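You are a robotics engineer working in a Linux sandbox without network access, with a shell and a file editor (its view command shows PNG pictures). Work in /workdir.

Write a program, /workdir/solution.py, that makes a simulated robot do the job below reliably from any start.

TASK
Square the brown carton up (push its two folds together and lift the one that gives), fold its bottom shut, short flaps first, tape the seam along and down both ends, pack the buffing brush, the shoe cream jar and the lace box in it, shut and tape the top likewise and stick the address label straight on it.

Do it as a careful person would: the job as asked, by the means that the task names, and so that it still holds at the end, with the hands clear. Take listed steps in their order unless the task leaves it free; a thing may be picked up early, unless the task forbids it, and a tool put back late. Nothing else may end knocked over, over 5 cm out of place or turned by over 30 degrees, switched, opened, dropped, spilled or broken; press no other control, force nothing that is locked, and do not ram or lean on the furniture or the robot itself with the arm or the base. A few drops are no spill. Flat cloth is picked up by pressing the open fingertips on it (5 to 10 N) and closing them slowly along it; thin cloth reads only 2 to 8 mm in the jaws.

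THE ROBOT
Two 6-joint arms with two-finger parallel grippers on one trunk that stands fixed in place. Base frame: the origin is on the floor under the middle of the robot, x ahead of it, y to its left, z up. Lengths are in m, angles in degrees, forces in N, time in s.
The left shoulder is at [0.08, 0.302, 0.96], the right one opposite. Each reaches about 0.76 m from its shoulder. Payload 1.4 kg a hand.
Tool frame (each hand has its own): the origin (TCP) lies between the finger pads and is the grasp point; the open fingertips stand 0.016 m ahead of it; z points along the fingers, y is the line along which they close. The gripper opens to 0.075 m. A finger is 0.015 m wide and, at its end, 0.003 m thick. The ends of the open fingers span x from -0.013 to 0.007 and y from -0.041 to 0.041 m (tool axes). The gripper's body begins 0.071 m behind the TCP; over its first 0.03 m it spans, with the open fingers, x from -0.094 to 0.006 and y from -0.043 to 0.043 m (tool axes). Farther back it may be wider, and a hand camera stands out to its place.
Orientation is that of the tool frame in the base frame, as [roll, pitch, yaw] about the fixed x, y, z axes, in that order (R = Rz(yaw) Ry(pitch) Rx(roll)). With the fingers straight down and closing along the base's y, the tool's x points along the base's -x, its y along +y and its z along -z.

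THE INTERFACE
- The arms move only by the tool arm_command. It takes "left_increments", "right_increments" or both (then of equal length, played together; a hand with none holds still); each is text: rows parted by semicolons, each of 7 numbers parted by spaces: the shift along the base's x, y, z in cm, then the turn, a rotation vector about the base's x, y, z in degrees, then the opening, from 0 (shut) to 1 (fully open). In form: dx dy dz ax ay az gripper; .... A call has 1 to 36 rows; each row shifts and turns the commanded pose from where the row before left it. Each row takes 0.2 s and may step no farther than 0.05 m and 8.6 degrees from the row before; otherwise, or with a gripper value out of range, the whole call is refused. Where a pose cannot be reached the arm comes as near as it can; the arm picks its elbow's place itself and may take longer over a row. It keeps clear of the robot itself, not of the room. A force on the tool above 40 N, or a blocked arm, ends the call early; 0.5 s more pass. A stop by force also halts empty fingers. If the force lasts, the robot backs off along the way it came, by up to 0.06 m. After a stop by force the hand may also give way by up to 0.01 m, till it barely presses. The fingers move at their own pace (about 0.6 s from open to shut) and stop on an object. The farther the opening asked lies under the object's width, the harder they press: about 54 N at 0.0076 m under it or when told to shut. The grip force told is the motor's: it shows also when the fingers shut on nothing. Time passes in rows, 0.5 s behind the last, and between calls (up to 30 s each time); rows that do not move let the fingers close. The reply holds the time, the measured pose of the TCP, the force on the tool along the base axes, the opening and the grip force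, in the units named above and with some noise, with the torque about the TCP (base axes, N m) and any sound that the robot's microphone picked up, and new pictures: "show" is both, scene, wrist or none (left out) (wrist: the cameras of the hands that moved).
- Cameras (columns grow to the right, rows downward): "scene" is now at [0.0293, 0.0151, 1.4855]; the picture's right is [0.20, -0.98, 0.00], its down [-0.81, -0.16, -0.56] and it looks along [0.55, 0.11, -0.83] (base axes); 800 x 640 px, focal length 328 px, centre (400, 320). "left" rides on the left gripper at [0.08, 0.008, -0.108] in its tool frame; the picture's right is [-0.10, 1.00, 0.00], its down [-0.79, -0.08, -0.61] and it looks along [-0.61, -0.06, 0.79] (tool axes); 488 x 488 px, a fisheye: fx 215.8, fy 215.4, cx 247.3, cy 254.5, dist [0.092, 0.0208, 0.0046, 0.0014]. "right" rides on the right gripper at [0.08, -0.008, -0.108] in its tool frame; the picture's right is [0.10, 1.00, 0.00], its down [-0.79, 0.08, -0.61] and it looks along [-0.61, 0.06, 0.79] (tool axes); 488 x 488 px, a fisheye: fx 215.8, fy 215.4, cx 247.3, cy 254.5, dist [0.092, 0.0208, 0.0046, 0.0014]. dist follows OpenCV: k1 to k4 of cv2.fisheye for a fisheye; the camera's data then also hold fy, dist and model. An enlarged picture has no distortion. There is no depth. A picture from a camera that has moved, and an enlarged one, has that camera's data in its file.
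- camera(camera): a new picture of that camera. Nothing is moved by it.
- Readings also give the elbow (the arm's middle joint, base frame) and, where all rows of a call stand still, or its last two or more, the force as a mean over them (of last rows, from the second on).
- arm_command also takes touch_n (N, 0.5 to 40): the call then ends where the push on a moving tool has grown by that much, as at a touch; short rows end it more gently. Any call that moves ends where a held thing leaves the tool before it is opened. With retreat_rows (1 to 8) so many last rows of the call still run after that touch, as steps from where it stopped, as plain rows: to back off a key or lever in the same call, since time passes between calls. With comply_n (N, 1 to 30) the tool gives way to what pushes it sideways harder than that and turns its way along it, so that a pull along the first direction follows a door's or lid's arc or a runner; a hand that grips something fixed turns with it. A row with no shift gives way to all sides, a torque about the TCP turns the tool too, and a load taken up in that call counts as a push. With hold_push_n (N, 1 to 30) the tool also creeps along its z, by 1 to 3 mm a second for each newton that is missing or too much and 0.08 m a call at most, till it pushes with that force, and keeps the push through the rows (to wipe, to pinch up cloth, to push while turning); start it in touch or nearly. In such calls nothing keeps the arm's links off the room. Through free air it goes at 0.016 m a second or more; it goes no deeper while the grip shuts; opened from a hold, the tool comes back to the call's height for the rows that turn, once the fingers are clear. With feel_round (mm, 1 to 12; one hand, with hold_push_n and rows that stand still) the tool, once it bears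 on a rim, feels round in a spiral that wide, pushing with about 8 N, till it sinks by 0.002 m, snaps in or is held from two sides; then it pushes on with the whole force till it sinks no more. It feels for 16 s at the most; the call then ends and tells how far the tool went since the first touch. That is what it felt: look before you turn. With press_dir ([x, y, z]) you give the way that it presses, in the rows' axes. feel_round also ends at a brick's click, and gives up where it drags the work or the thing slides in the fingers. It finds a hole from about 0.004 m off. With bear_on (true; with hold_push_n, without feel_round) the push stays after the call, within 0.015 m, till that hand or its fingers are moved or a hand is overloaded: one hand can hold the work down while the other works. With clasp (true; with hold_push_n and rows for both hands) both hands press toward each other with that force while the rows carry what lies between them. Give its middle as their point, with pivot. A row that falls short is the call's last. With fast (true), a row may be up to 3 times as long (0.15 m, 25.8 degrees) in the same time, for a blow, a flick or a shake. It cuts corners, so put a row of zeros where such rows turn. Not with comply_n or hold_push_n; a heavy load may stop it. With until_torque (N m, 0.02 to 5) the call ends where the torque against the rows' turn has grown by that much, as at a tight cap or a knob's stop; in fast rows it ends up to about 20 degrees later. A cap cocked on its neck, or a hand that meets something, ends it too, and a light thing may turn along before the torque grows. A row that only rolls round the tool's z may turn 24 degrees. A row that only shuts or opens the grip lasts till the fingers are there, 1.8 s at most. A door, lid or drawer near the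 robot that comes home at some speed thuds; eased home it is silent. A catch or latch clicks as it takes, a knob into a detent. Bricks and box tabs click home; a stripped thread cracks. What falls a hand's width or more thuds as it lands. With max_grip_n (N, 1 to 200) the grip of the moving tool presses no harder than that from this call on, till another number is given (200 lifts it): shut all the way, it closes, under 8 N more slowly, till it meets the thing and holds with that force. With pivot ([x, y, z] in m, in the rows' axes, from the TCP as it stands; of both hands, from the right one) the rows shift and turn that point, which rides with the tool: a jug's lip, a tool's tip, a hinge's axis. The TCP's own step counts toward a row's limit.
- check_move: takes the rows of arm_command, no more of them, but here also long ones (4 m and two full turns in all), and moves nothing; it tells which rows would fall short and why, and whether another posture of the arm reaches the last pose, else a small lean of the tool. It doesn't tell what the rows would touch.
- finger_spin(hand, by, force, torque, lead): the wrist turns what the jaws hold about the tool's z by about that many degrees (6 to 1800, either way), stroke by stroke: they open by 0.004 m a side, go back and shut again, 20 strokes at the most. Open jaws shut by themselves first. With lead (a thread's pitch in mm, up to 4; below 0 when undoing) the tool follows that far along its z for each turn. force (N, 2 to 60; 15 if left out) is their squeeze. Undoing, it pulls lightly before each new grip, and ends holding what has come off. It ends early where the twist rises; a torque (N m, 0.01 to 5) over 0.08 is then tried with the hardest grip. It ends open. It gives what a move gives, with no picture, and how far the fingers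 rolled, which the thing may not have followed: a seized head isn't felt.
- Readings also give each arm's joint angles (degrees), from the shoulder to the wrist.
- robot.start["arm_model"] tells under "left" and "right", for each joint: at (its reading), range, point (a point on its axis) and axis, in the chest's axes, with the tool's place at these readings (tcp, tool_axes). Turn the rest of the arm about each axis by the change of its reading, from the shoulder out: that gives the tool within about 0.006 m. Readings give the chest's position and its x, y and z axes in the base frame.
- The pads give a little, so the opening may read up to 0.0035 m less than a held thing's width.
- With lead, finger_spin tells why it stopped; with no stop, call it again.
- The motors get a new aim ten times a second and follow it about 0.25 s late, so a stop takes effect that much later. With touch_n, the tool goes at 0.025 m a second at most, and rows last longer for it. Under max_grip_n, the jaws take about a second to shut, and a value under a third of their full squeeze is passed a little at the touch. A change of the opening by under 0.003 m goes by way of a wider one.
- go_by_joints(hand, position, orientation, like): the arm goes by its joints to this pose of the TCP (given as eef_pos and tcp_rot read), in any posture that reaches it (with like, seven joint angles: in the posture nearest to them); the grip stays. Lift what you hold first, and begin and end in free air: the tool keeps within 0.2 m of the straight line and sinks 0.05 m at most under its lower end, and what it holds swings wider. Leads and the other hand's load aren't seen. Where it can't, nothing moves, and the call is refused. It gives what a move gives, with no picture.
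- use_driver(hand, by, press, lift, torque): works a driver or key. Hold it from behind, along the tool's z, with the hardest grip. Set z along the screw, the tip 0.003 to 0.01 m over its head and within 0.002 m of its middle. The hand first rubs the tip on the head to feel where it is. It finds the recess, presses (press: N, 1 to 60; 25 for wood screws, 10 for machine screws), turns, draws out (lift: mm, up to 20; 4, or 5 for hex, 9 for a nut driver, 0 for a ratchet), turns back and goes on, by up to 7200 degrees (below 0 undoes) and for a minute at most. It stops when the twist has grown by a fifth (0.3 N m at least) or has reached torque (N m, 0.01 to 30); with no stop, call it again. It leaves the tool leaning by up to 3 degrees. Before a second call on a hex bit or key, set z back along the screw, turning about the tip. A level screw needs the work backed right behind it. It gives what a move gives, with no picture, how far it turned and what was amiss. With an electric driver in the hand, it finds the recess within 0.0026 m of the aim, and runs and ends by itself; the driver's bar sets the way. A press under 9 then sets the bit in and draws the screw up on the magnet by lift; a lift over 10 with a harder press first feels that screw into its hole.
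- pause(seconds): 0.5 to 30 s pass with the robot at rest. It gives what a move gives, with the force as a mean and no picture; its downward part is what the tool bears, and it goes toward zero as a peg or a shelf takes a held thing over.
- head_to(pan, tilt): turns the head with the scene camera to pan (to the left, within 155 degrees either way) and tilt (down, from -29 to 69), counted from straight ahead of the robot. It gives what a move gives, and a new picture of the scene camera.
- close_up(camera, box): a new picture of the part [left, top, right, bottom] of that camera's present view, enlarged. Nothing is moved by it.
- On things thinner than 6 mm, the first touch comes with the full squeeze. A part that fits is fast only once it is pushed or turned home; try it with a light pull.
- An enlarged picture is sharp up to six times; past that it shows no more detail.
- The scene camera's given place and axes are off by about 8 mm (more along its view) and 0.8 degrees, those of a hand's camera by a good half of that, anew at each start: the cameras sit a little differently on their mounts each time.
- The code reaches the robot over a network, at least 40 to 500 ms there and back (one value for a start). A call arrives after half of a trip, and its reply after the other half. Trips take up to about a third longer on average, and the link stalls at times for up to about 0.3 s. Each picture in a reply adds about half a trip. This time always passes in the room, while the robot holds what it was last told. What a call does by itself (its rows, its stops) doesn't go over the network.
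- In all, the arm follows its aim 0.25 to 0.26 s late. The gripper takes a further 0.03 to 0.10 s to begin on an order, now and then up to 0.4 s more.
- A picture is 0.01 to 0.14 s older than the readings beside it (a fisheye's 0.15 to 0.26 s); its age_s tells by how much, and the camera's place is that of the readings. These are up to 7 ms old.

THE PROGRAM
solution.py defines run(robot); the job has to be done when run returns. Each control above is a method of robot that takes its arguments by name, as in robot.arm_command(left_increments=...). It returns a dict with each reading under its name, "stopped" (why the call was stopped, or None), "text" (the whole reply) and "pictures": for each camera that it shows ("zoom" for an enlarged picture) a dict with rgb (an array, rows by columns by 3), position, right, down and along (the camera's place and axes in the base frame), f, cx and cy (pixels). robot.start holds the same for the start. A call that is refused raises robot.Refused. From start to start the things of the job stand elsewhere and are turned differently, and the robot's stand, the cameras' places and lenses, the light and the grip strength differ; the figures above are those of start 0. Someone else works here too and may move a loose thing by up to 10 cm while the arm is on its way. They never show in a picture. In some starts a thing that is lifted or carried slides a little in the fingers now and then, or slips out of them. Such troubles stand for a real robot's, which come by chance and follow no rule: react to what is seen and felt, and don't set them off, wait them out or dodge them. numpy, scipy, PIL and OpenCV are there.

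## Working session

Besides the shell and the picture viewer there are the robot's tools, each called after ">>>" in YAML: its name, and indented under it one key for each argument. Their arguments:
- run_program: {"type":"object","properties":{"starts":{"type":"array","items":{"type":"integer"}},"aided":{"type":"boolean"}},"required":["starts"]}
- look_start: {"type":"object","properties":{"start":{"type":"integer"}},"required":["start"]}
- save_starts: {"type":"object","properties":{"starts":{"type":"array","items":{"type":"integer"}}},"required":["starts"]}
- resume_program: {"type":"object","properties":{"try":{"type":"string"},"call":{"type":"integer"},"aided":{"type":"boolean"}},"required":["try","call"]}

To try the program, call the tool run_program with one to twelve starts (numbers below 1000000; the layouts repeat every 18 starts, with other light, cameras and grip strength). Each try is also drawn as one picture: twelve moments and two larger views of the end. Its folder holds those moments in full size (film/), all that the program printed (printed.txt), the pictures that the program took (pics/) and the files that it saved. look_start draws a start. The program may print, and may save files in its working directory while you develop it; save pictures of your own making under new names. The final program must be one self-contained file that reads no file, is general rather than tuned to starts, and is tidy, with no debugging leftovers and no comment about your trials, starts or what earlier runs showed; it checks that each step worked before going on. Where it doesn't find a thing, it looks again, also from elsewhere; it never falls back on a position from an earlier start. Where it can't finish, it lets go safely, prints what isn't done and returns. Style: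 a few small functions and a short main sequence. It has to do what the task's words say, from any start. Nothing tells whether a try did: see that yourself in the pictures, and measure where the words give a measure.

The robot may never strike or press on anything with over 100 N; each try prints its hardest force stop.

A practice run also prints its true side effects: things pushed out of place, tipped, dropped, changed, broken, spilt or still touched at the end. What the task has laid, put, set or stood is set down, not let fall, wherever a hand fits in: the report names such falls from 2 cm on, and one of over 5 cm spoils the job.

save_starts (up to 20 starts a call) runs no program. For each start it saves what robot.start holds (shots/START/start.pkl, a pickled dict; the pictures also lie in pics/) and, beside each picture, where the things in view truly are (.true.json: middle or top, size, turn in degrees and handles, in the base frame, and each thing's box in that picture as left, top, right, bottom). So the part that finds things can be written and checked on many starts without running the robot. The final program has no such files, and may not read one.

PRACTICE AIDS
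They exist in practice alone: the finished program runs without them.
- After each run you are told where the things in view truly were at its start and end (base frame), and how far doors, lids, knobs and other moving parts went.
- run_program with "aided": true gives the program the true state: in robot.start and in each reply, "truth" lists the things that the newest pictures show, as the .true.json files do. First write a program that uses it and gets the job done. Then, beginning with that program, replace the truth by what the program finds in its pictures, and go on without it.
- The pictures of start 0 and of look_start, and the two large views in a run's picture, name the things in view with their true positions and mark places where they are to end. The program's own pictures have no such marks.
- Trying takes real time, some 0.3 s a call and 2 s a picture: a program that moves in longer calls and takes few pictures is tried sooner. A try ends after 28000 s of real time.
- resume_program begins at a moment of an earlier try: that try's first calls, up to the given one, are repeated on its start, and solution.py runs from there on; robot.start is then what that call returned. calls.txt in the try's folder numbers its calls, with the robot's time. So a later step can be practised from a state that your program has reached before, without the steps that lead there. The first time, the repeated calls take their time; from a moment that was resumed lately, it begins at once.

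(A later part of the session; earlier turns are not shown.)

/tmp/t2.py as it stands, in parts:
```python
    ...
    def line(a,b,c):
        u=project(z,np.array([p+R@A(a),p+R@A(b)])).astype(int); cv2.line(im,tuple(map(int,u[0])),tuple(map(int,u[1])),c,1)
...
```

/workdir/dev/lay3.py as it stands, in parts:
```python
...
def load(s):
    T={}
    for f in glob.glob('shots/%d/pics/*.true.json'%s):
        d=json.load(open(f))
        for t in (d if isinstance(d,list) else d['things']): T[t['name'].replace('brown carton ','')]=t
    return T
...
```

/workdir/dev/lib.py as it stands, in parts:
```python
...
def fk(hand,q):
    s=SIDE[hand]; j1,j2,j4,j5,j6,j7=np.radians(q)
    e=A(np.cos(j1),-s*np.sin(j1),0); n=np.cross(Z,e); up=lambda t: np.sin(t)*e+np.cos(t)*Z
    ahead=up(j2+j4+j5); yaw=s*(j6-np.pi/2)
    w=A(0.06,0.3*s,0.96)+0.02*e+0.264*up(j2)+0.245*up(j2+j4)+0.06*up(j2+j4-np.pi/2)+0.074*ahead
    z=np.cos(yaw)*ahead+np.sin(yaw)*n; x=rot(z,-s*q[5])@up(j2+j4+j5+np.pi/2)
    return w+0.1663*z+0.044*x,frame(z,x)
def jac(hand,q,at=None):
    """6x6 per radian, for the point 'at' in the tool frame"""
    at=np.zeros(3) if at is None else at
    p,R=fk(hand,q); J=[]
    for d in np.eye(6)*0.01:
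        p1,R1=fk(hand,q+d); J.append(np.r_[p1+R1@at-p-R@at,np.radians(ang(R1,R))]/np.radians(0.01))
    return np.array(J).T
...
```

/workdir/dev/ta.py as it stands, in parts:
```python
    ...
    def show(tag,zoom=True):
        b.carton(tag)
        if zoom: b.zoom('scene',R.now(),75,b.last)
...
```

```bash
mkdir -p /workdir/src; cd /workdir; cat > src/00_geometry.py <<'E'
"""Squares up, tapes, packs and labels a shipping carton with two arms.

Lengths are in m, angles in degrees and forces in N, all in the base frame unless said otherwise.
"""
from collections import namedtuple
from itertools import product

import cv2
import numpy as np
from scipy.optimize import least_squares, minimize
from scipy.spatial.transform import Rotation

X, Y, Z = np.eye(3)
TABLE = 0.74
SIDE = {'left': 1, 'right': -1}
OTHER = {'left': 'right', 'right': 'left'}


class Failed(Exception):
    """A step did not have the effect that it should have."""


def require(condition, complaint):
    if not condition:
        raise Failed(complaint)


# ---------------------------------------------------------------- geometry

def vec(*values):
    return np.array(values, float)


def norm(v):
    return np.linalg.norm(v, axis=-1)


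def unit(v):
    return v / norm(v)


def sin(degrees):
    return np.sin(np.radians(degrees))


def cos(degrees):
    return np.cos(np.radians(degrees))


def bearing(v):
    return np.degrees(np.arctan2(v[1], v[0]))


def wrap(degrees, period=360):
    return (degrees + period / 2) % period - period / 2


def mix(a, b, t):
    return a + (b - a) * t


def skew(v):
    return np.array([[0, -v[2], v[1]], [v[2], 0, -v[0]], [-v[1], v[0], 0]])


def rot(axis, degrees):
    """The rotation about a unit axis."""
    K = skew(axis)
    return np.eye(3) + sin(degrees) * K + (1 - cos(degrees)) * K @ K


def from_rotvec(degrees):
    return Rotation.from_rotvec(degrees, degrees=True).as_matrix()


def turn_between(start, end):
    return Rotation.from_matrix(end @ start.T).as_rotvec(degrees=True)


def frame(z, x):
    """The axes with this z and with x as near the given one as can be."""
    z = unit(z)
    x = unit(x - z * (x @ z))
    return np.column_stack([x, skew(z) @ x, z])


def aim(azimuth, dip, roll=0):
    """Tool axes that point to the azimuth and dip below level, the camera underneath at roll 0."""
    return rot(Z, azimuth) @ rot(Y, dip) @ rot(X, roll) @ frame(X, -Z)


DOWN = aim(0, 90)

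E
cat > src/10_arms.py <<'E'

# ---------------------------------------------------------------- the arms

LIMITS = np.array([[-148, 173], [-88, 118], [2, 175], [-88, 88], [2, 178], [-118, 118]], float)
STIFFNESS = vec(80, 80, 80, 10, 10, 10)             # of the motors, N m / rad
FLEX = vec(0, 0.05, 0.05, 0.6, 1.3, 1.3)            # give that the motors don't see, degrees / N m
FRICTION = vec(0.25, 0.55, 0.6, 0.45, 0.4, 0.33)    # how far a moving joint trails its aim
TCP, TIP = np.zeros(3), vec(-0.003, 0, 0.016)       # points in the tool frame
OPENING = 0.075
READY = vec(-7, 3, 104, 73, 90, 0)                  # joint angles: over the table's near edge
ASIDE = vec(-78, 10, 96, 74, 90, 0)                 # joint angles: out of the head camera's view


def chain(hand, q):
    """Points on the six joints, their axes, and the tool's place and axes at the angles q."""
    s = SIDE[hand]
    out = vec(cos(q[0]), -s * sin(q[0]), 0)
    side = vec(-out[1], out[0], 0)

    def leaning(degrees):
        return sin(degrees) * out + cos(degrees) * Z

    shoulder = vec(0.06, 0.3 * s, 0.96) + 0.02 * out
    elbow = shoulder + 0.264 * leaning(q[1])
    wrist = elbow + 0.245 * leaning(q[1] + q[2]) + 0.06 * leaning(q[1] + q[2] - 90)
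    ahead, under = leaning(sum(q[1:4])), leaning(sum(q[1:4]) + 90)
    knuckle = wrist + 0.074 * ahead
    z = sin(q[4]) * ahead - s * cos(q[4]) * side
    R = frame(z, rot(z, -s * q[5]) @ under)
    points = np.array([shoulder - 0.02 * out, shoulder, elbow, wrist, knuckle, knuckle])
    axes = np.array([-s * Z, side, side, side, -s * under, -s * z])
    return points, axes, knuckle + R @ vec(0.044, 0, 0.1663), R


def tool_pose(hand, q):
    return chain(hand, q)[2:]


def jacobian(hand, q, at):
    """How far the tool's point `at` moves for each radian of each joint."""
    points, axes, p, R = chain(hand, q)
    return np.cross(axes, p + R @ at - points).T


def joints_for(hand, p, R):
    """The joint angles for a tool pose, or None if it is too far."""
    s = SIDE[hand]
    w = p - R @ vec(0.044, 0, 0.1663) - vec(0.06, 0.3 * s, 0.96)
    out = unit(vec(w[0], w[1], 0))
    z = R[:, 2]
    dip = bearing((z @ out, -z[2]))
    swing = np.degrees(np.arcsin(np.clip(z @ vec(-out[1], out[0], 0), -1, 1)))
    r, h = w @ out - 0.02 - 0.074 * cos(dip), w[2] + 0.074 * sin(dip)
    upper, lower = 0.264, np.hypot(0.245, 0.06)
    c = (r * r + h * h - upper ** 2 - lower ** 2) / (2 * upper * lower)
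    if abs(c) > 1:
        return None
    bend = np.degrees(np.arccos(c))
    shoulder = bearing((h, r)) - bearing((upper + lower * c, lower * sin(bend)))
    elbow = bend + bearing((0.245, 0.06))
    under = -sin(dip) * out - cos(dip) * Z
    roll = bearing((under @ R[:, 0], -under @ R[:, 1]))
    return vec(-s * bearing(w), shoulder, elbow, dip - shoulder - elbow + 90, 90 + s * swing,
               -s * roll)


def margin(hand, p, R):
    """How many degrees the joints keep from their limits at a tool pose."""
    q = joints_for(hand, p, R)
    if q is None:
        return -99
    return min(*(q - LIMITS[:, 0]), *(LIMITS[:, 1] - q), q[2] - 22)


def to(p=None, R=None, grip=None, push=None, at=None, finger=None):
    """A waypoint: the tool's point `at` (on one finger, if named) goes to p and pushes so hard.

    Whatever is left out stays as it was.
    """
    given = dict(p=p, R=R, grip=grip, push=push, at=at, finger=finger)
    return {key: value for key, value in given.items() if value is not None}


class Arm:
    """One soft arm: where it truly is, and what to tell it so that it gets and pushes somewhere."""

    def __init__(self, hand, reply):
        self.hand = hand
        self.error = np.zeros(9)            # of the readings: six joint angles and a shift
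        self.bend = np.zeros(6)
        self.at, self.finger, self.load = TCP, 0, None
        self.grip = 0 if reply[hand + '_grip_force'] > 5 else reply[hand + '_finger_gap'] / OPENING
        self.read(reply)
        self.told = self.reading
        self.rest()

    def read(self, reply):
        turned = Rotation.from_euler('xyz', reply[self.hand + '_tcp_rot'], degrees=True)
        self.reading = np.array(reply[self.hand + '_eef_pos']), turned.as_matrix()
        q = joints_for(self.hand, *self.reading)
        self.read_q = np.delete(reply[self.hand + '_joint angles'], 2) if q is None else q
        self.true_q = self.read_q + self.error[:6] + self.bend
        self.true_p, self.true_R = self.pose(self.true_q)
        self.gap = reply[self.hand + '_finger_gap']

    def pose(self, q):
        p, R = tool_pose(self.hand, q)
        return p + self.error[6:], R

    def rest(self):
        """Takes the place where the arm is as its aim."""
        self.p, self.R, self.q = self.now(), self.true_R, self.true_q
        self.push, self.bias, self.way = np.zeros(3), np.zeros(6), np.zeros(6)

    def point(self):
        return self.at + Y * self.finger * self.grip * OPENING / 2

    def now(self):
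        return self.true_p + self.true_R @ self.point()

    def lag(self):
        return self.p - self.now()

    def use(self, at=None, finger=None):
        """Makes another point of the tool the one that is steered."""
        old = self.point()
        if at is not None:
            self.at, self.finger = at, 0
        if finger is not None:
            self.finger = finger
        self.p = self.p + self.R @ (self.point() - old)

    def solve(self, p, R):
        q = joints_for(self.hand, p - R @ self.point() - self.error[6:], R)
        require(q is not None, f'the {self.hand} arm cannot reach so far')
        return q

    def stiffness(self):
        J = jacobian(self.hand, self.q, self.point())
        return np.linalg.inv(J @ (J / STIFFNESS).T)

    def command(self):
        """The pose and opening to ask for, allowing for friction, load and the push."""
        q = self.solve(self.p, self.R)
        self.way = np.where(abs(q - self.q) > 0.03, np.sign(q - self.q), self.way)
        self.q = q
        torque = jacobian(self.hand, q, self.point()).T @ self.push
        if self.load is not None:
            weight, centre = self.load
            torque += jacobian(self.hand, q, centre)[2] * weight
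        self.bend = -FLEX * torque
        asked = (q - self.error[:6] - self.bend + self.bias + self.way * FRICTION
                 + np.degrees(torque / STIFFNESS))
        asked = np.clip(asked, LIMITS[:, 0] + 0.3, LIMITS[:, 1] - 0.3)
        return (*tool_pose(self.hand, asked), min(self.grip, 1))

    def correct(self):
        """Shifts the command by what the joints have fallen short."""
        short = self.q - self.true_q
        reverses = (abs(short) > 0.12) & (short * self.way < 0)
        self.bias = self.bias + 0.8 * short + 0.6 * reverses * self.way * FRICTION
        self.way = np.where(reverses, -self.way, self.way)
        return self.command()


class Bot:
    """Both arms and the cameras."""

    def __init__(self, robot):
        self.robot = robot
        self.reply = robot.pause(seconds=0.5)
        self.arms = {hand: Arm(hand, self.reply) for hand in SIDE}
        self.left, self.right = self.arms.values()
        self.mounts = {camera: np.zeros(6) for camera in ('scene', *SIDE)}
        self.overview = None

    def go(self, left=None, right=None, speed=0.2, spin=50, **options):
        """Takes one or both hands through a waypoint or a list of them, in step."""
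        paths = {hand: [path] if isinstance(path, dict) else path
                 for hand, path in zip(SIDE, (left, right)) if path is not None}
        rows = {hand: [] for hand in paths}
        for i in range(max(map(len, paths.values()))):
            legs = {hand: self.leg(hand, path[i] if i < len(path) else {})
                    for hand, path in paths.items()}
            count = max(max(norm(new.p - old.p) / (0.2 * speed),
                            norm(turn_between(old.R, new.R)) / (0.2 * spin),
                            norm(new.push - old.push) / 3,
                            6 * abs((new.grip - old.grip) * self.arms[hand].finger))
                        for hand, (old, new) in legs.items())
            for t, hand in product(np.linspace(0, 1, int(count) + 2)[1:], legs):
                arm, (old, new) = self.arms[hand], legs[hand]
                arm.R = from_rotvec(turn_between(old.R, new.R) * t) @ old.R
                arm.p, arm.grip = mix(old.p, new.p, t), mix(old.grip, new.grip, t)
                arm.push = mix(old.push, new.push, t)
                rows[hand].append(arm.command())
        self.send(rows, **options)

    def leg(self, hand, waypoint):
        arm = self.arms[hand]
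        arm.use(waypoint.get('at'), waypoint.get('finger'))
        old = Aim(arm.p, arm.R, arm.grip, arm.push)
        return old, old._replace(**{key: waypoint[key] for key in Aim._fields if key in waypoint})

    def move(self, hand, *path, **options):
        self.go(**{hand: list(path)}, **options)

    def travel(self, left=None, right=None):
        """Takes free hands to a waypoint, or to joint angles, by turning each joint evenly."""
        legs = {}
        for arm, goal in zip(self.arms.values(), (left, right)):
            if isinstance(goal, dict):
                arm.use(goal.get('at'), goal.get('finger'))
                arm.grip = goal.get('grip', arm.grip)
                goal = arm.solve(goal['p'], goal['R'])
            if goal is not None:
                legs[arm] = arm.q, goal
        count = max(abs(end - start).max() for start, end in legs.values()) / 11
        rows = {arm.hand: [] for arm in legs}
        for t, arm in product(np.linspace(0, 1, int(count) + 2)[1:], legs):
            p, arm.R = arm.pose(mix(*legs[arm], t))
            arm.p, arm.push = p + arm.R @ arm.point(), np.zeros(3)
            rows[arm.hand].append(arm.command())
        self.send(rows)

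    def settle(self, *hands, tries=1, within=0.0012):
        """Brings free hands nearer to their aims."""
        for _ in range(tries):
            rows = {hand: [self.arms[hand].correct()] for hand in hands or SIDE
                    if norm(self.arms[hand].lag()) > within}
            if rows:
                self.send(rows)

    def send(self, rows, **options):
        lines = {hand: [] for hand in rows}
        for commands in zip(*rows.values()):
            steps = [np.r_[100 * (p - self.arms[hand].told[0]),
                           turn_between(self.arms[hand].told[1], R)]
                     for hand, (p, R, _) in zip(rows, commands)]
            parts = 1 + int(max(max(norm(step[:3]) / 4.9, norm(step[3:]) / 8.5) for step in steps))
            for hand, step, (p, R, grip) in zip(rows, steps, commands):
                lines[hand] += [' '.join(f'{x:.4f}' for x in (*step / parts, grip))] * parts
                self.arms[hand].told = p, R
        for i in range(0, len(lines[hand]), 36):
            texts = {hand + '_increments': ';'.join(lines[hand][i:i + 36]) for hand in lines}
            self.take(self.robot.arm_command(**texts, **options))

    def take(self, reply):
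        self.reply = reply
        for arm in self.arms.values():
            arm.read(reply)
        if reply['stopped'] or 'out of reach' in reply['text']:
            for arm in self.arms.values():
                arm.told = arm.reading
                arm.rest()
            raise Failed(reply['stopped'] or 'a pose was out of reach')

    def pause(self, seconds):
        self.take(self.robot.pause(seconds=seconds))

    def heard(self, sound):
        lines = self.reply['text'].split('\n')
        return any(line.startswith('heard') and sound in line for line in lines)

    def view(self, picture, camera):
        if camera == 'scene':
            return View(picture).mounted(self.mounts[camera])
        arm = self.arms[camera]
        view = View(picture).carried(arm.reading, (arm.true_p, arm.true_R))
        return view.mounted(self.mounts[camera])

    def look(self, point, radius):
        """An enlarged picture of a place, from the head."""
        width, height = self.overview.size
        half = np.clip(self.overview.f * radius / norm(point - self.overview.position), 54, 300)
        half = vec(half * width / height, half)
        middle = np.clip(self.overview.project(point), half, vec(width, height) - half)
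        box = [int(x) for x in (*(middle - half), *(middle + half))]
        return self.view(self.robot.close_up(camera='scene', box=box)['pictures']['zoom'], 'scene')

    def look_from(self, hand):
        return self.view(self.robot.camera(camera=hand)['pictures'][hand], hand)


Aim = namedtuple('Aim', 'p R grip push')
FREE = np.zeros(3)

E
cat > src/20_cameras.py <<'E'

# ---------------------------------------------------------------- the cameras

POSTURES = [(56, 35, 104, -10, 138, -96), (25, 3, 124, 7, 127, -99), (-6, 1, 126, 6, 57, -59),
            (-19, 27, 93, 65, 17, -92), (28, 31, 61, 74, 81, -63), (24, 4, 99, 65, 95, -34),
            (53, 56, 49, 61, 148, 23), (42, 28, 79, 62, 99, 106), (40, 13, 121, 3, 128, 95),
            (14, 22, 142, -57, 72, 62), (22, 29, 108, 2, 54, 102), (13, 0, 118, 40, 46, 98),
            (-30, 14, 136, 28, 19, 77), (21, 45, 76, 46, 30, 31)]
FINGERS_IN_PICTURE = np.array([(170, 205), (200, 205), (205, 345), (300, 345), (300, 205),
                               (340, 205), (430, 300), (430, 488), (70, 488), (70, 300)])


class View:
    """A picture with its camera's place and lens."""

    def __init__(self, picture, position=None, axes=None):
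        self.picture, self.rgb, self.f = picture, picture['rgb'], picture['f']
        self.size = self.rgb.shape[1::-1]
        self.position = np.array(picture['position']) if position is None else position
        given = np.column_stack([picture[axis] for axis in ('right', 'down', 'along')])
        self.axes = given if axes is None else axes
        self.centre = vec(picture['cx'], picture['cy']) - 0.5
        self.scale = vec(self.f, picture.get('fy', self.f))
        self.fisheye = [*picture['dist'][::-1], 1] if 'dist' in picture else None

    def carried(self, old, new):
        """The view with the hand that carries the camera at a new pose in place of the old."""
        turn = new[1] @ old[1].T
        return View(self.picture, new[0] + turn @ (self.position - old[0]), turn @ self.axes)

    def mounted(self, error):
        """The view corrected by a shift and a turn of the camera on its mount."""
        return View(self.picture, self.position + self.axes @ error[:3],
                    self.axes @ from_rotvec(error[3:6]))

    def project(self, points):
        d = (points - self.position) @ self.axes
        if self.fisheye is None:
            return self.centre + self.scale * d[..., :2] / d[..., 2:]
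        r = norm(d[..., :2])[..., None] + 1e-12
        angle = np.arctan2(r, d[..., 2:])
        angle = angle * np.polyval(self.fisheye, angle ** 2)
        return self.centre + self.scale * angle * d[..., :2] / r

    def rays(self, pixels):
        """Unit directions of pixels, in the camera's axes."""
        d = (pixels - self.centre) / self.scale
        r = norm(d)[..., None] + 1e-9
        angle = np.arctan(r)
        if self.fisheye is not None:
            grid = np.linspace(0, 1.4, 400)
            angle = np.interp(r, grid * np.polyval(self.fisheye, grid ** 2), grid)
        return np.concatenate([np.sin(angle) * d / r, np.cos(angle)], -1)


def features(view):
    grey = cv2.cvtColor(view.rgb, cv2.COLOR_RGB2GRAY)
    mask = None
    if view.fisheye is not None:
        mask = cv2.circle(np.zeros_like(grey), tuple(map(int, view.centre)), 262, 255, -1)
        cv2.fillPoly(mask, [FINGERS_IN_PICTURE], 0)
    sift = cv2.SIFT_create(1300, contrastThreshold=0.015, enable_precise_upscale=True)
    points, looks = sift.detectAndCompute(grey, mask)
    return view.rays(np.array([p.pt for p in points])), np.sqrt(looks / looks.sum(1)[:, None])


def ray_miss(baseline, a, b):
    """The angle in radians by which two rays fail to meet."""
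    na, nb = np.cross(baseline, a), np.cross(baseline, b)
    return (na * b).sum(-1) / np.sqrt((na ** 2).sum(-1) + (nb ** 2).sum(-1) + 1e-12)


def shared_features(views):
    """Rows of two view numbers and the two rays to a feature that both views show."""
    found, rows = [features(view) for view in views], []
    for i, j in zip(*np.tril_indices(len(views), -1)):
        baseline = views[j].position - views[i].position
        likeness = found[i][1] @ found[j][1].T
        own, best = np.arange(len(likeness)), likeness.argmax(1)
        first, mutual = likeness[own, best], likeness.argmax(0)[best] == own
        likeness[own, best] = 0
        clear = mutual & (1 - first < 0.64 * (1 - likeness.max(1)))
        a, b = found[i][0][clear], found[j][0][best[clear]]
        near = abs(ray_miss(baseline, a @ views[i].axes.T, b @ views[j].axes.T)) < 0.2
        a, b = a[near], b[near]
        if len(a) < 12 or norm(baseline) < 0.02:
            continue
        _, good = cv2.findEssentialMat(a[:, :2] / a[:, 2:], b[:, :2] / b[:, 2:], np.eye(3),
                                       cv2.RANSAC, 0.999, 0.006)
        if good is not None and good.sum() >= 12:
            kept = np.flatnonzero(good)
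            rows += [(i, j, *a[k], *b[k]) for k in kept[::1 + len(kept) // 60]]
    require(len(rows) > 300, 'the cameras see too little in common')
    return np.array(rows)


def camera_errors(shots):
    """The errors of mounts and joint readings that make all pictures agree, and the points seen.

    A shot is a camera's name, the joint readings of its arm and its view.
    """
    rows = shared_features([view for _, _, view in shots])
    i, j = rows[:, :2].astype(int).T
    of_hand = [0.004] * 3 + [0.4] * 3 + [0.5, 0.5, 0.5, 3, 3, 4, 0.012, 0.012, 0.006]
    spread = np.r_[[0.008] * 3, [0.8] * 3, of_hand, of_hand]
    read = [None if q is None else tool_pose(camera, q) for camera, q, _ in shots]

    def named(x):
        return dict(zip(('scene', *SIDE), np.split(x * spread, [6, 21])))

    def rays(x):
        errors, views = named(x), []
        for (camera, q, view), pose in zip(shots, read):
            if q is not None:
                p, R = tool_pose(camera, q + errors[camera][6:12])
                view = view.carried(pose, (p + errors[camera][12:], R))
            views.append(view.mounted(errors[camera]))
        places, axes = np.array([v.position for v in views]), np.array([v.axes for v in views])
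        return (places[j] - places[i], np.einsum('nij,nj->ni', axes[i], rows[:, 2:5]),
                np.einsum('nij,nj->ni', axes[j], rows[:, 5:]), places[i])

    def misfit(x, scale):
        miss = ray_miss(*rays(x)[:3]) / scale
        return np.r_[0.5 * np.sign(miss) * np.sqrt(np.log1p(miss ** 2)), x]

    x = np.zeros(len(spread))
    for scale in (0.05, 0.015, 0.005, 0.0025):
        x = least_squares(misfit, x, args=(scale,), max_nfev=8, ftol=1e-4).x
    baseline, a, b, origin = rays(x)
    miss, normal = abs(ray_miss(baseline, a, b)), np.cross(a, b)
    require(np.median(miss) < 0.005, 'the pictures do not agree')
    depth = (np.cross(baseline, b) * normal).sum(1) / ((normal ** 2).sum(1) + 1e-12)
    return named(x), (origin + a * depth[:, None])[(miss < 0.004) & (norm(normal) > 0.25)]


def calibrate(bot):
    """Finds the errors of cameras and arms from pictures of the table. Gives the points seen."""
    bot.travel(READY, READY)
    bot.travel(ASIDE, ASIDE)
    bot.overview = View(bot.robot.head_to(pan=0, tilt=57)['pictures']['scene'])
    views = [bot.overview, bot.look(vec(0.75, -0.04, 0.85), 0.22),
             *(bot.look(vec(0.48, y, TABLE), 0.22) for y in (-0.15, 0.2))]
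    shots = [('scene', None, View(view.picture)) for view in views]
    for hand, arm in bot.arms.items():
        bot.travel(**{hand: READY})
        for posture in POSTURES:
            bot.travel(**{hand: vec(*posture)})
            reply = bot.robot.camera(camera=hand)
            bot.take({**bot.reply, **reply})
            shots.append((hand, arm.read_q, View(reply['pictures'][hand])))
        bot.travel(**{hand: READY})
        bot.travel(**{hand: ASIDE})
    errors, points = camera_errors(shots)
    correct(bot, errors)
    return points


def correct(bot, errors):
    """Adds errors of the mounts, and for the hands of their arms' readings, to those known."""
    for camera, error in errors.items():
        bot.mounts[camera] = bot.mounts[camera] + error[:6]
    for hand, arm in bot.arms.items():
        arm.error = arm.error + errors[hand][6:]
        arm.read(bot.reply)
        arm.p, arm.R, arm.q = arm.now(), arm.true_R, arm.true_q

E
cat > /tmp/t1.py <<'E'
exec(open('src/00_geometry.py').read()); exec(open('src/10_arms.py').read())
import sys; sys.path.insert(0,'dev'); import lib
rng=np.random.default_rng(0)
for h in SIDE:
    for _ in range(3):
        q=vec(20,20,100,20,90,0)+rng.uniform(-50,50,6)
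        p,R=tool_pose(h,q); p1,R1=lib.fk(h,q)
        print(abs(p-p1).max().round(6),abs(R-R1).max().round(6),abs(joints_for(h,p,R)-q).max().round(6),abs(jacobian(h,q,TIP)-lib.jac(h,q,TIP)[:3]).max().round(4))
print(DOWN.round(2),lib.DOWN)
E
python3 /tmp/t1.py; python3 - <<'E'
import pickle
d=pickle.load(open('/workdir/runs/041_start14/cal.pkl','rb')); print([v['r']['left_eef_pos'] for v in d['views'][3:5]])
E
cat runs/041_start14/printed.txt
```

```text
0.0 0.0 0.0 0.0001
0.0 0.0 0.0 0.0
0.0 0.0 0.0 0.0
0.0 0.0 0.0 0.0
0.0 0.0 0.0 0.0
0.0 0.0 0.0 0.0
[[-1.  0.  0.]
 [ 0.  1.  0.]
 [-0.  0. -1.]] [[-1.  0. -0.]
 [ 0.  1. -0.]
 [ 0. -0. -1.]]
[[0.3954, 0.1813, 0.9269], [0.3752, 0.0459, 0.9758]]
55 ['stopped', 'text', 'taken', 'truth', 'pictures']
```

```bash
cd /workdir; python3 - <<'E'
s=open('src/20_cameras.py').read()
s=s.replace("""            reply = bot.robot.camera(camera=hand)
            bot.take({**bot.reply, **reply})
            shots.append((hand, arm.read_q, View(reply['pictures'][hand])))
""","""            shots.append((hand, arm.read_q, View(bot.robot.camera(camera=hand)['pictures'][hand])))
""")
open('src/20_cameras.py','w').write(s)
E
cat > dev/hook.py <<'E'
# ---- practice only
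import pickle,time,traceback
np.set_printoptions(precision=4,suppress=True,linewidth=200)
TRUTH={}; FRESH={}; NOW=dict(t=0,calls=0,pic=None); _log=open('log.txt','w'); T0=time.time()
def log(*a): print('[%d t%.0f]'%(NOW['calls'],NOW['t']),*a,file=_log,flush=True)
class Spy:
    def __init__(s,robot): s._r=robot; s.start=robot.start; s.Refused=robot.Refused; s.note(robot.start)
    def note(s,r):
        if r.get('truth'):
            FRESH.clear()
            for t in r['truth']: FRESH[t['name'].replace('brown carton ','')]=t
            TRUTH.update(FRESH)
    def __getattr__(s,name):
        def call(**kw):
            r=getattr(s._r,name)(**kw); NOW['calls']+=1; NOW['t']=r.get('t',NOW['t']); s.note(r)
            extra=[l for l in r['text'].split('\n') if not l.startswith(('t:','left_','right_','chest','head pan','left joints','right joints','stops so far'))]
            if extra and name in('arm_command','pause'): log('  >>',str(extra)[:260])
            return r
        return call
def true_flat():
    w=TRUTH['back wall']; a=-vec(*w['axis'][:2],0); l=np.cross(Z,a); return vec(*w['pivot'][:2],TABLE)+l*0.185,bearing(a)
def rep(bot,tag=''): log(tag,' | '.join('%s %s lag %s'%(h[0],a.now().round(3),(a.lag()*1e3).round(1)) for h,a in bot.arms.items()))
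E
cat > dev/build.sh <<'E'
#!/bin/bash
# build.sh [extra files]: src/*.py plus extras
cd /workdir; cat src/*.py "$@" > solution.py; python3 -m py_compile solution.py && python3 -m pyflakes solution.py 2>/dev/null | grep -v redefinition; true
E
chmod +x dev/build.sh
cat > /tmp/e.py <<'E'
_ce=camera_errors
def camera_errors(shots):
    pickle.dump([(c,q,v.picture) for c,q,v in shots],open('shots.pkl','wb')); t=time.time(); r=_ce(shots); log('solve %.0f s'%(time.time()-t),r[0],len(r[1])); pickle.dump(r,open('cal.pkl','wb')); return r
def run(robot):
    bot=Bot(Spy(robot)); pts=calibrate(bot); bot.robot.camera(camera='scene')
    c,yaw=true_flat(); F=rot(Z,yaw); d=(pts-c)@F; on=(abs(d[:,0])<0.12)&(abs(d[:,1])<0.18)&(abs(pts[:,2]-0.7525)<0.025)
    dz=0.7525-np.median(pts[on,2]); log('gauge',on.sum(),dz,np.percentile(pts[on,2],[10,25,75,90]))
    correct(bot,dict(scene=np.r_[bot.overview.axes.T@Z*dz,0,0,0],left=np.r_[np.zeros(14),dz],right=np.r_[np.zeros(14),dz]))
    views=[bot.view(bot.robot.camera(camera='scene')['pictures']['scene'],'scene')]; truth=dict(FRESH)
    views+=[bot.look(vec(0.45,y,TABLE),r) for y,r in((0,0.55),(-0.36,0.25),(0.36,0.25))]
    pickle.dump(dict(views=[(v.picture,v.position,v.axes) for v in views],truth=truth),open('survey.pkl','wb'))
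    m=vec(min(c[0],0.45),c[1],0.752); span=0.1
    def at(h,t,z,N=0): s=SIDE[h]; G=rot(Z,-np.sign(yaw)*10*t); return to(m-X*0.015*t+G@Y*s*span+Z*z,G@aim(-s*90,70,-s*90)@rot(Z,0),1,push=-Z*N,at=TIP)
    def at(h,t,z,N=0): s=SIDE[h]; G=rot(Z,-np.sign(yaw)*10*t); return to(m-X*0.015*t+G@Y*s*span+Z*z,G@aim(-s*90,70),1,push=-Z*N,at=TIP)
    bot.travel(READY,READY); bot.travel(at('left',0,0.07),at('right',0,0.07)); bot.go(at('left',0,0.01),at('right',0,0.01)); bot.settle()
    bot.go(*[[at(h,0,0),at(h,0,0,6)] for h in SIDE],speed=0.04); rep(bot,'pressed')
    bot.go(*[at(h,1,0,6) for h in SIDE],speed=0.05); rep(bot,'dragged'); bot.go(*[[at(h,1,0),at(h,1,0.07)] for h in SIDE]); bot.travel(READY,READY); bot.robot.camera(camera='scene')
    c1,y1=true_flat(); want=m-X*0.015+rot(Z,-np.sign(yaw)*10)@(c-m); log('drag',c,yaw,'turned',y1-yaw,'miss',c1-want); log('real',time.time()-T0)
E
dev/build.sh dev/hook.py /tmp/e.py
```

```text
(no output)
```

>>> run_program:
  starts: [0,1,3,6,7,10,12,13,14,15,16,17]
  aided: true

```text
start 0: the program ran to its end; ended at 139 s after 83 calls; force stops 0; side effects: none; picture: runs/070_start0/film.png
truly, at the start (base frame, m): buffing brush middle [0.44, 0.364, 0.757], turned -118.0 degrees; brown carton inside top [0.431, 0.107, 0.818], turned -110.0 degrees; shoe cream jar middle [0.56, -0.323, 0.76], turned 17.0 degrees; lace box middle [0.391, 0.545, 0.752], turned 121.0 degrees; address label middle [0.589, 0.418, 0.815], turned -76.0 degrees; brown carton back bottom flap middle [0.339, -0.019, 0.751], turned to 0.0 degrees (shut 90.0, open 0.0); brown carton back wall middle [0.422, -0.049, 0.751], turned to 178.0 degrees (shut 90.0, open 0.0); brown carton left bottom flap middle [0.405, 0.154, 0.748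], turned to 0.0 degrees (shut 90.0, open 0.0); brown carton front bottom flap middle [0.39, 0.122, 0.742], turned to 0.0 degrees (shut 90.0, open 0.0); brown carton back top flap middle [0.506, -0.079, 0.751], turned to 0.0 degrees (shut 90.0, open 0.0); brown carton left wall middle [0.485, 0.125, 0.748], turned to 2.0 degrees (shut 90.0, open 0.0); label feeder middle [0.615, 0.424, 0.777], turned -76.0 degrees; red tape gun middle [0.54, -0.18, 0.769], turned 12.0 degrees; brown carton front top flap middle [0.557, 0.062, 0.742], turned to 0.0 degrees (shut 90.0, open 0.0); brown carton left top flap middle [0.565, 0.096, 0.748], turned to 0.0 degrees (shut 90.0, open 0.0)
truly, at the end (base frame, m): brown carton middle [0.471, 0.092, 0.742], turned -109.0 degrees; buffing brush middle [0.44, 0.364, 0.757], turned -118.0 degrees; brown carton inside top [0.428, 0.107, 0.818], turned -109.0 degrees; shoe cream jar middle [0.56, -0.323, 0.76], turned 17.0 degrees; lace box middle [0.391, 0.545, 0.752], turned 121.0 degrees; address label middle [0.589, 0.418, 0.815], turned -76.0 degrees; brown carton left bottom flap middle [0.401, 0.153, 0.748], turned to 0.4 degrees (shut 90.0, open 0.0); brown carton front bottom flap middle [0.387, 0.121, 0.742], turned to -0.0 degrees (shut 90.0, open 0.0); brown carton right wall middle [0.411, -0.083, 0.744], turned to 2.0 degrees (shut 90.0, open 0.0); brown carton left wall middle [0.482, 0.126, 0.748], turned to 2.0 degrees (shut 90.0, open 0.0); brown carton right bottom flap middle [0.331, -0.056, 0.744], turned to -0.0 degrees (shut 90.0, open 0.0); red tape gun middle [0.541, -0.179, 0.769], turned 12.0 degrees; brown carton back wall middle [0.423, -0.05, 0.751], turned to 178.0 degrees (shut 90.0, open 0.0); brown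 carton back bottom flap middle [0.339, -0.021, 0.751], turned to 0.0 degrees (shut 90.0, open 0.0); label feeder middle [0.615, 0.424, 0.777], turned -76.0 degrees; brown carton back top flap middle [0.507, -0.078, 0.751], turned to 0.4 degrees (shut 90.0, open 0.0)
truly, parts that move: brown carton back bottom flap turns from 90 (shut) to 0 (open) degrees: 0 at the start, 0 to 0 on the way, 0 at the end; brown carton back wall turns from 90 (shut) to 0 (open) degrees: 178 at the start, 178 to 178 on the way, 178 at the end; brown carton left bottom flap turns from 90 (shut) to 0 (open) degrees: 0 at the start, 0 to 0.4 on the way, 0.4 at the end; brown carton front bottom flap turns from 90 (shut) to 0 (open) degrees: 0 at the start, 0 to 0 on the way, -0 at the end; brown carton back top flap turns from 90 (shut) to 0 (open) degrees: 0 at the start, 0 to 0.4 on the way, 0.4 at the end; brown carton left wall turns from 90 (shut) to 0 (open) degrees: 2 at the start, 2 to 2 on the way, 2 at the end; brown carton front top flap turns from 90 (shut) to 0 (open) degrees: 0 at the start, 0 to 0 on the way, 0 at the end; brown carton left top flap turns from 90 (shut) to 0 (open) degrees: 0 at the start, 0 to 0 on the way, 0 at the end

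start 1: the program ran to its end; ended at 135 s after 83 calls; force stops 0; side effects: none; picture: runs/070_start1/film.png
truly, at the start (base frame, m): brown carton middle [0.401, -0.001, 0.742], turned -66.0 degrees; buffing brush middle [0.368, 0.178, 0.757], turned 0.0 degrees; brown carton inside top [0.36, -0.02, 0.818], turned -66.0 degrees; shoe cream jar middle [0.507, -0.47, 0.76], turned 24.0 degrees; lace box middle [0.339, 0.3, 0.752], turned -146.0 degrees; address label middle [0.502, 0.29, 0.815], turned -75.0 degrees; brown carton front bottom flap middle [0.32, -0.038, 0.742], turned to 0.0 degrees (shut 90.0, open 0.0); brown carton left bottom flap middle [0.309, -0.004, 0.748], turned to 0.0 degrees (shut 90.0, open 0.0); brown carton back bottom flap middle [0.382, -0.174, 0.751], turned to 0.0 degrees (shut 90.0, open 0.0); brown carton left wall middle [0.387, 0.031, 0.748], turned to 2.0 degrees (shut 90.0, open 0.0); brown carton back wall middle [0.463, -0.138, 0.751], turned to 178.0 degrees (shut 90.0, open 0.0); brown carton left top flap middle [0.464, 0.066, 0.748], turned to 0.0 degrees (shut 90.0, open 0.0); label feeder middle [0.527, 0.297, 0.777], turned -75.0 degrees; brown carton front top flap middle [0.482, 0.035, 0.742], turned to 0.0 degrees (shut 90.0, open 0.0); brown carton back top flap middle [0.544, -0.101, 0.751], turned to 0.0 degrees (shut 90.0, open 0.0); red tape gun middle [0.445, -0.332, 0.769], turned -1.0 degrees
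truly, at the end (base frame, m): brown carton middle [0.402, -0.001, 0.742], turned -68.0 degrees; buffing brush middle [0.368, 0.178, 0.757], turned 0.0 degrees; brown carton inside top [0.36, -0.017, 0.819], turned -68.0 degrees; shoe cream jar middle [0.507, -0.47, 0.76], turned 24.0 degrees; lace box middle [0.339, 0.3, 0.752], turned -146.0 degrees; address label middle [0.502, 0.29, 0.815], turned -75.0 degrees; red tape gun middle [0.445, -0.332, 0.769], turned -1.0 degrees; brown carton back bottom flap middle [0.375, -0.173, 0.751], turned to 0.5 degrees (shut 90.0, open 0.0); label feeder middle [0.527, 0.297, 0.777], turned -75.0 degrees; brown carton back wall middle [0.457, -0.14, 0.751], turned to 178.0 degrees (shut 90.0, open 0.0); brown carton front bottom flap middle [0.319, -0.034, 0.742], turned to 0.1 degrees (shut 90.0, open 0.0); brown carton left wall middle [0.389, 0.032, 0.748], turned to 2.0 degrees (shut 90.0, open 0.0); brown carton left top flap middle [0.468, 0.063, 0.748], turned to 0.4 degrees (shut 90.0, open 0.0); brown carton left bottom flap middle [0.31, 0.001, 0.748], turned to 0.0 degrees (shut 90.0, open 0.0); brown carton back top flap middle [0.54, -0.107, 0.751], turned to 0.0 degrees (shut 90.0, open 0.0); brown carton front top flap middle [0.484, 0.032, 0.742], turned to 0.0 degrees (shut 90.0, open 0.0)
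truly, parts that move: brown carton front bottom flap turns from 90 (shut) to 0 (open) degrees: 0 at the start, 0 to 0.1 on the way, 0.1 at the end; brown carton left bottom flap turns from 90 (shut) to 0 (open) degrees: 0 at the start, 0 to 0 on the way, 0 at the end; brown carton back bottom flap turns from 90 (shut) to 0 (open) degrees: 0 at the start, 0 to 0.5 on the way, 0.5 at the end; brown carton left wall turns from 90 (shut) to 0 (open) degrees: 2 at the start, 2 to 2 on the way, 2 at the end; brown carton back wall turns from 90 (shut) to 0 (open) degrees: 178 at the start, 178 to 178 on the way, 178 at the end; brown carton left top flap turns from 90 (shut) to 0 (open) degrees: 0 at the start, 0 to 0.4 on the way, 0.4 at the end; brown carton front top flap turns from 90 (shut) to 0 (open) degrees: 0 at the start, 0 to 0 on the way, 0 at the end; brown carton back top flap turns from 90 (shut) to 0 (open) degrees: 0 at the start, 0 to 0 on the way, 0 at the end

start 3: the program ran to its end; ended at 137 s after 83 calls; force stops 0; side effects: none; picture: runs/070_start3/film.png
truly, at the start (base frame, m): buffing brush middle [0.427, 0.298, 0.757], turned -14.0 degrees; brown carton inside top [0.431, 0.074, 0.818], turned -109.0 degrees; shoe cream jar middle [0.548, -0.392, 0.76], turned -154.0 degrees; lace box middle [0.481, 0.458, 0.752], turned 92.0 degrees; address label middle [0.567, 0.34, 0.815], turned -97.0 degrees; brown carton back bottom flap middle [0.341, -0.054, 0.751], turned to 0.0 degrees (shut 90.0, open 0.0); brown carton right bottom flap middle [0.334, -0.089, 0.744], turned to -0.0 degrees (shut 90.0, open 0.0); brown carton back wall middle [0.425, -0.082, 0.751], turned to 178.0 degrees (shut 90.0, open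 0.0); brown carton front bottom flap middle [0.389, 0.088, 0.742], turned to 0.0 degrees (shut 90.0, open 0.0); brown carton left bottom flap middle [0.404, 0.12, 0.748], turned to 0.0 degrees (shut 90.0, open 0.0); brown carton back top flap middle [0.509, -0.111, 0.751], turned to 0.0 degrees (shut 90.0, open 0.0); brown carton left wall middle [0.484, 0.093, 0.748], turned to 2.0 degrees (shut 90.0, open 0.0); brown carton front top flap middle [0.557, 0.031, 0.742], turned to 0.0 degrees (shut 90.0, open 0.0); brown carton left top flap middle [0.565, 0.066, 0.748], turned to 0.0 degrees (shut 90.0, open 0.0); red tape gun middle [0.545, -0.228, 0.769], turned 6.0 degrees
truly, at the end (base frame, m): buffing brush middle [0.427, 0.298, 0.757], turned -14.0 degrees; brown carton inside top [0.421, 0.072, 0.819], turned -104.0 degrees; shoe cream jar middle [0.548, -0.392, 0.76], turned -154.0 degrees; lace box middle [0.481, 0.458, 0.752], turned 92.0 degrees; address label middle [0.567, 0.34, 0.815], turned -97.0 degrees; brown carton right bottom flap middle [0.337, -0.098, 0.744], turned to -0.0 degrees (shut 90.0, open 0.0); brown carton right wall middle [0.419, -0.119, 0.744], turned to 2.0 degrees (shut 90.0, open 0.0); brown carton left bottom flap middle [0.391, 0.116, 0.748], turned to 0.4 degrees (shut 90.0, open 0.0); red tape gun middle [0.546, -0.228, 0.769], turned 6.0 degrees; brown carton back bottom flap middle [0.342, -0.063, 0.751], turned to 0.0 degrees (shut 90.0, open 0.0); brown carton back wall middle [0.428, -0.085, 0.751], turned to 178.0 degrees (shut 90.0, open 0.0); brown carton front bottom flap middle [0.379, 0.082, 0.742], turned to -0.0 degrees (shut 90.0, open 0.0); brown carton back top flap middle [0.514, -0.106, 0.751], turned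 to 0.5 degrees (shut 90.0, open 0.0); label feeder middle [0.593, 0.337, 0.777], turned -97.0 degrees; brown carton left wall middle [0.473, 0.095, 0.748], turned to 2.0 degrees (shut 90.0, open 0.0); brown carton left top flap middle [0.556, 0.074, 0.748], turned to 0.0 degrees (shut 90.0, open 0.0)
truly, parts that move: brown carton back bottom flap turns from 90 (shut) to 0 (open) degrees: 0 at the start, 0 to 0 on the way, 0 at the end; brown carton right bottom flap turns from 90 (shut) to 0 (open) degrees: -0 at the start, -0 to -0 on the way, -0 at the end; brown carton back wall turns from 90 (shut) to 0 (open) degrees: 178 at the start, 178 to 178 on the way, 178 at the end; brown carton front bottom flap turns from 90 (shut) to 0 (open) degrees: 0 at the start, 0 to 0 on the way, -0 at the end; brown carton left bottom flap turns from 90 (shut) to 0 (open) degrees: 0 at the start, 0 to 0.4 on the way, 0.4 at the end; brown carton back top flap turns from 90 (shut) to 0 (open) degrees: 0 at the start, 0 to 0.5 on the way, 0.5 at the end; brown carton left wall turns from 90 (shut) to 0 (open) degrees: 2 at the start, 2 to 2 on the way, 2 at the end; brown carton front top flap turns from 90 (shut) to 0 (open) degrees: 0 at the start, 0 to 0 on the way, 0 at the end

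start 6: the program ran to its end; ended at 135 s after 83 calls; force stops 0; side effects: none; picture: runs/070_start6/film.png
truly, at the start (base frame, m): brown carton middle [0.446, 0.013, 0.742], turned -13.0 degrees; buffing brush middle [0.428, 0.23, 0.757], turned 34.0 degrees; brown carton inside top [0.436, -0.03, 0.818], turned -13.0 degrees; shoe cream jar middle [0.502, -0.237, 0.76], turned -142.0 degrees; lace box middle [0.539, 0.359, 0.752], turned -15.0 degrees; address label middle [0.657, 0.223, 0.815], turned -76.0 degrees; brown carton left top flap middle [0.43, 0.104, 0.748], turned to 0.0 degrees (shut 90.0, open 0.0); brown carton front top flap middle [0.465, 0.1, 0.742], turned to 0.0 degrees (shut 90.0, open 0.0); brown carton left bottom flap middle [0.393, -0.062, 0.748], turned to 0.0 degrees (shut 90.0, open 0.0); brown carton left wall middle [0.411, 0.021, 0.748], turned to 2.0 degrees (shut 90.0, open 0.0); brown carton front bottom flap middle [0.426, -0.073, 0.742], turned to 0.0 degrees (shut 90.0, open 0.0); brown carton back top flap middle [0.612, 0.067, 0.751], turned to 0.0 degrees (shut 90.0, open 0.0); brown carton back wall middle [0.592, -0.02, 0.751], turned to 178.0 degrees (shut 90.0, open 0.0); label feeder middle [0.683, 0.229, 0.777], turned -76.0 degrees; brown carton back bottom flap middle [0.572, -0.107, 0.751], turned to 0.0 degrees (shut 90.0, open 0.0)
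truly, at the end (base frame, m): brown carton middle [0.446, 0.013, 0.742], turned -13.0 degrees; buffing brush middle [0.428, 0.23, 0.757], turned 34.0 degrees; brown carton inside top [0.435, -0.03, 0.819], turned -13.0 degrees; shoe cream jar middle [0.502, -0.237, 0.76], turned -142.0 degrees; lace box middle [0.539, 0.359, 0.752], turned -15.0 degrees; address label middle [0.657, 0.223, 0.815], turned -76.0 degrees; brown carton left top flap middle [0.431, 0.104, 0.748], turned to 0.4 degrees (shut 90.0, open 0.0); red tape gun middle [0.548, -0.384, 0.769], turned 12.0 degrees; brown carton left bottom flap middle [0.392, -0.061, 0.748], turned to 0.4 degrees (shut 90.0, open 0.0); brown carton front top flap middle [0.466, 0.1, 0.742], turned to 0.0 degrees (shut 90.0, open 0.0); brown carton front bottom flap middle [0.425, -0.073, 0.742], turned to -0.0 degrees (shut 90.0, open 0.0); brown carton left wall middle [0.411, 0.021, 0.748], turned to 2.0 degrees (shut 90.0, open 0.0); brown carton back bottom flap middle [0.571, -0.108, 0.751], turned to 0.5 degrees (shut 90.0, open 0.0); label feeder middle [0.683, 0.229, 0.777], turned -76.0 degrees
truly, parts that move: brown carton left top flap turns from 90 (shut) to 0 (open) degrees: 0 at the start, 0 to 0.5 on the way, 0.4 at the end; brown carton front top flap turns from 90 (shut) to 0 (open) degrees: 0 at the start, 0 to 0 on the way, 0 at the end; brown carton left bottom flap turns from 90 (shut) to 0 (open) degrees: 0 at the start, 0 to 0.5 on the way, 0.4 at the end; brown carton left wall turns from 90 (shut) to 0 (open) degrees: 2 at the start, 2 to 2 on the way, 2 at the end; brown carton front bottom flap turns from 90 (shut) to 0 (open) degrees: 0 at the start, -0.1 to 0 on the way, -0 at the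 end; brown carton back top flap turns from 90 (shut) to 0 (open) degrees: 0 at the start, 0 to 0 on the way, 0 at the end; brown carton back wall turns from 90 (shut) to 0 (open) degrees: 178 at the start, 178 to 178 on the way, 178 at the end; brown carton back bottom flap turns from 90 (shut) to 0 (open) degrees: 0 at the start, 0 to 0.7 on the way, 0.5 at the end

start 7: the program ran to its end; ended at 171 s after 83 calls; force stops 0; side effects: none; picture: runs/070_start7/film.png
truly, at the start (base frame, m): buffing brush middle [0.284, 0.287, 0.757], turned -11.0 degrees; brown carton inside top [0.365, 0.104, 0.818], turned -88.0 degrees; shoe cream jar middle [0.468, -0.39, 0.76], turned 88.0 degrees; lace box middle [0.284, 0.387, 0.752], turned -175.0 degrees; address label middle [0.428, 0.343, 0.815], turned -91.0 degrees; brown carton back bottom flap middle [0.326, -0.048, 0.751], turned to 0.0 degrees (shut 90.0, open 0.0); brown carton front bottom flap middle [0.321, 0.102, 0.742], turned to 0.0 degrees (shut 90.0, open 0.0); brown carton back wall middle [0.415, -0.045, 0.751], turned to 178.0 degrees (shut 90.0, open 0.0); brown carton left bottom flap middle [0.323, 0.137, 0.748], turned to 0.0 degrees (shut 90.0, open 0.0); label feeder middle [0.454, 0.342, 0.777], turned -91.0 degrees; brown carton left wall middle [0.408, 0.14, 0.748], turned to 2.0 degrees (shut 90.0, open 0.0); brown carton back top flap middle [0.503, -0.042, 0.751], turned to 0.0 degrees (shut 90.0, open 0.0); brown carton front top flap middle [0.498, 0.108, 0.742], turned to 0.0 degrees (shut 90.0, open 0.0); brown carton left top flap middle [0.493, 0.143, 0.748], turned to 0.0 degrees (shut 90.0, open 0.0); red tape gun middle [0.441, -0.264, 0.769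], turned 1.0 degrees
truly, at the end (base frame, m): brown carton middle [0.414, 0.104, 0.742], turned -93.0 degrees; buffing brush middle [0.284, 0.287, 0.757], turned -11.0 degrees; brown carton inside top [0.37, 0.106, 0.818], turned -93.0 degrees; shoe cream jar middle [0.468, -0.39, 0.76], turned 88.0 degrees; lace box middle [0.284, 0.387, 0.752], turned -175.0 degrees; address label middle [0.428, 0.343, 0.815], turned -91.0 degrees; label feeder middle [0.454, 0.342, 0.777], turned -91.0 degrees; red tape gun middle [0.441, -0.264, 0.769], turned 1.0 degrees; brown carton left bottom flap middle [0.331, 0.143, 0.748], turned to 0.0 degrees (shut 90.0, open 0.0); brown carton left wall middle [0.416, 0.139, 0.748], turned to 2.0 degrees (shut 90.0, open 0.0); brown carton front bottom flap middle [0.326, 0.108, 0.742], turned to 0.1 degrees (shut 90.0, open 0.0); brown carton right bottom flap middle [0.321, -0.077, 0.744], turned to 0.1 degrees (shut 90.0, open 0.0); brown carton right wall middle [0.406, -0.081, 0.744], turned to 2.0 degrees (shut 90.0, open 0.0); brown carton left top flap middle [0.501, 0.135, 0.748], turned to 0.0 degrees (shut 90.0, open 0.0); brown carton back bottom flap middle [0.319, -0.042, 0.751], turned to 0.0 degrees (shut 90.0, open 0.0); brown carton back wall middle [0.407, -0.046, 0.751], turned to 178.0 degrees (shut 90.0, open 0.0)
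truly, parts that move: brown carton back bottom flap turns from 90 (shut) to 0 (open) degrees: 0 at the start, 0 to 0 on the way, 0 at the end; brown carton front bottom flap turns from 90 (shut) to 0 (open) degrees: 0 at the start, 0 to 0.1 on the way, 0.1 at the end; brown carton back wall turns from 90 (shut) to 0 (open) degrees: 178 at the start, 178 to 178 on the way, 178 at the end; brown carton left bottom flap turns from 90 (shut) to 0 (open) degrees: 0 at the start, 0 to 0 on the way, 0 at the end; brown carton left wall turns from 90 (shut) to 0 (open) degrees: 2 at the start, 2 to 2 on the way, 2 at the end; brown carton back top flap turns from 90 (shut) to 0 (open) degrees: 0 at the start, 0 to 0 on the way, 0 at the end; brown carton front top flap turns from 90 (shut) to 0 (open) degrees: 0 at the start, 0 to 0 on the way, 0 at the end; brown carton left top flap turns from 90 (shut) to 0 (open) degrees: 0 at the start, 0 to 0 on the way, 0 at the end

start 10: the program ran to its end; ended at 155 s after 83 calls; force stops 0; side effects: none; picture: runs/070_start10/film.png
truly, at the start (base frame, m): buffing brush middle [0.268, 0.209, 0.757], turned -34.0 degrees; brown carton inside top [0.342, 0.01, 0.818], turned -90.0 degrees; shoe cream jar middle [0.354, -0.534, 0.76], turned 30.0 degrees; lace box middle [0.381, 0.361, 0.752], turned -94.0 degrees; address label middle [0.482, 0.235, 0.815], turned -90.0 degrees; brown carton back bottom flap middle [0.298, -0.14, 0.751], turned to 0.0 degrees (shut 90.0, open 0.0); brown carton back wall middle [0.387, -0.14, 0.751], turned to 178.0 degrees (shut 90.0, open 0.0); brown carton front bottom flap middle [0.298, 0.01, 0.742], turned to 0.0 degrees (shut 90.0, open 0.0); brown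 carton left bottom flap middle [0.302, 0.045, 0.748], turned to 0.0 degrees (shut 90.0, open 0.0); brown carton back top flap middle [0.476, -0.14, 0.751], turned to 0.0 degrees (shut 90.0, open 0.0); brown carton left wall middle [0.387, 0.045, 0.748], turned to 2.0 degrees (shut 90.0, open 0.0); label feeder middle [0.508, 0.235, 0.777], turned -90.0 degrees; brown carton front top flap middle [0.476, 0.01, 0.742], turned to 0.0 degrees (shut 90.0, open 0.0); red tape gun middle [0.411, -0.351, 0.769], turned 10.0 degrees; brown carton left top flap middle [0.472, 0.045, 0.748], turned to 0.0 degrees (shut 90.0, open 0.0)
truly, at the end (base frame, m): brown carton middle [0.385, 0.01, 0.742], turned -90.0 degrees; buffing brush middle [0.268, 0.209, 0.757], turned -34.0 degrees; brown carton inside top [0.34, 0.01, 0.818], turned -90.0 degrees; shoe cream jar middle [0.354, -0.534, 0.76], turned 30.0 degrees; lace box middle [0.381, 0.361, 0.752], turned -94.0 degrees; address label middle [0.482, 0.235, 0.815], turned -90.0 degrees; red tape gun middle [0.411, -0.351, 0.769], turned 10.0 degrees; brown carton right bottom flap middle [0.301, -0.175, 0.744], turned to 0.0 degrees (shut 90.0, open 0.0); brown carton back bottom flap middle [0.297, -0.14, 0.751], turned to 0.0 degrees (shut 90.0, open 0.0); label feeder middle [0.508, 0.235, 0.777], turned -90.0 degrees; brown carton back wall middle [0.386, -0.14, 0.751], turned to 178.0 degrees (shut 90.0, open 0.0); brown carton back top flap middle [0.475, -0.139, 0.751], turned to 0.0 degrees (shut 90.0, open 0.0); brown carton left bottom flap middle [0.3, 0.045, 0.748], turned to 0.0 degrees (shut 90.0, open 0.0); brown carton left wall middle [0.385, 0.045, 0.748], turned to 2.0 degrees (shut 90.0, open 0.0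); brown carton front bottom flap middle [0.296, 0.01, 0.742], turned to 0.1 degrees (shut 90.0, open 0.0); brown carton left top flap middle [0.47, 0.046, 0.748], turned to 0.0 degrees (shut 90.0, open 0.0)
truly, parts that move: brown carton back bottom flap turns from 90 (shut) to 0 (open) degrees: 0 at the start, 0 to 0 on the way, 0 at the end; brown carton back wall turns from 90 (shut) to 0 (open) degrees: 178 at the start, 178 to 178 on the way, 178 at the end; brown carton front bottom flap turns from 90 (shut) to 0 (open) degrees: 0 at the start, 0 to 0.1 on the way, 0.1 at the end; brown carton left bottom flap turns from 90 (shut) to 0 (open) degrees: 0 at the start, 0 to 0 on the way, 0 at the end; brown carton back top flap turns from 90 (shut) to 0 (open) degrees: 0 at the start, 0 to 0 on the way, 0 at the end; brown carton left wall turns from 90 (shut) to 0 (open) degrees: 2 at the start, 2 to 2 on the way, 2 at the end; brown carton front top flap turns from 90 (shut) to 0 (open) degrees: 0 at the start, 0 to 0 on the way, -0 at the end; brown carton left top flap turns from 90 (shut) to 0 (open) degrees: 0 at the start, 0 to 0 on the way, 0 at the end

start 12: the program ran to its end; ended at 152 s after 83 calls; force stops 0; side effects: none; picture: runs/070_start12/film.png
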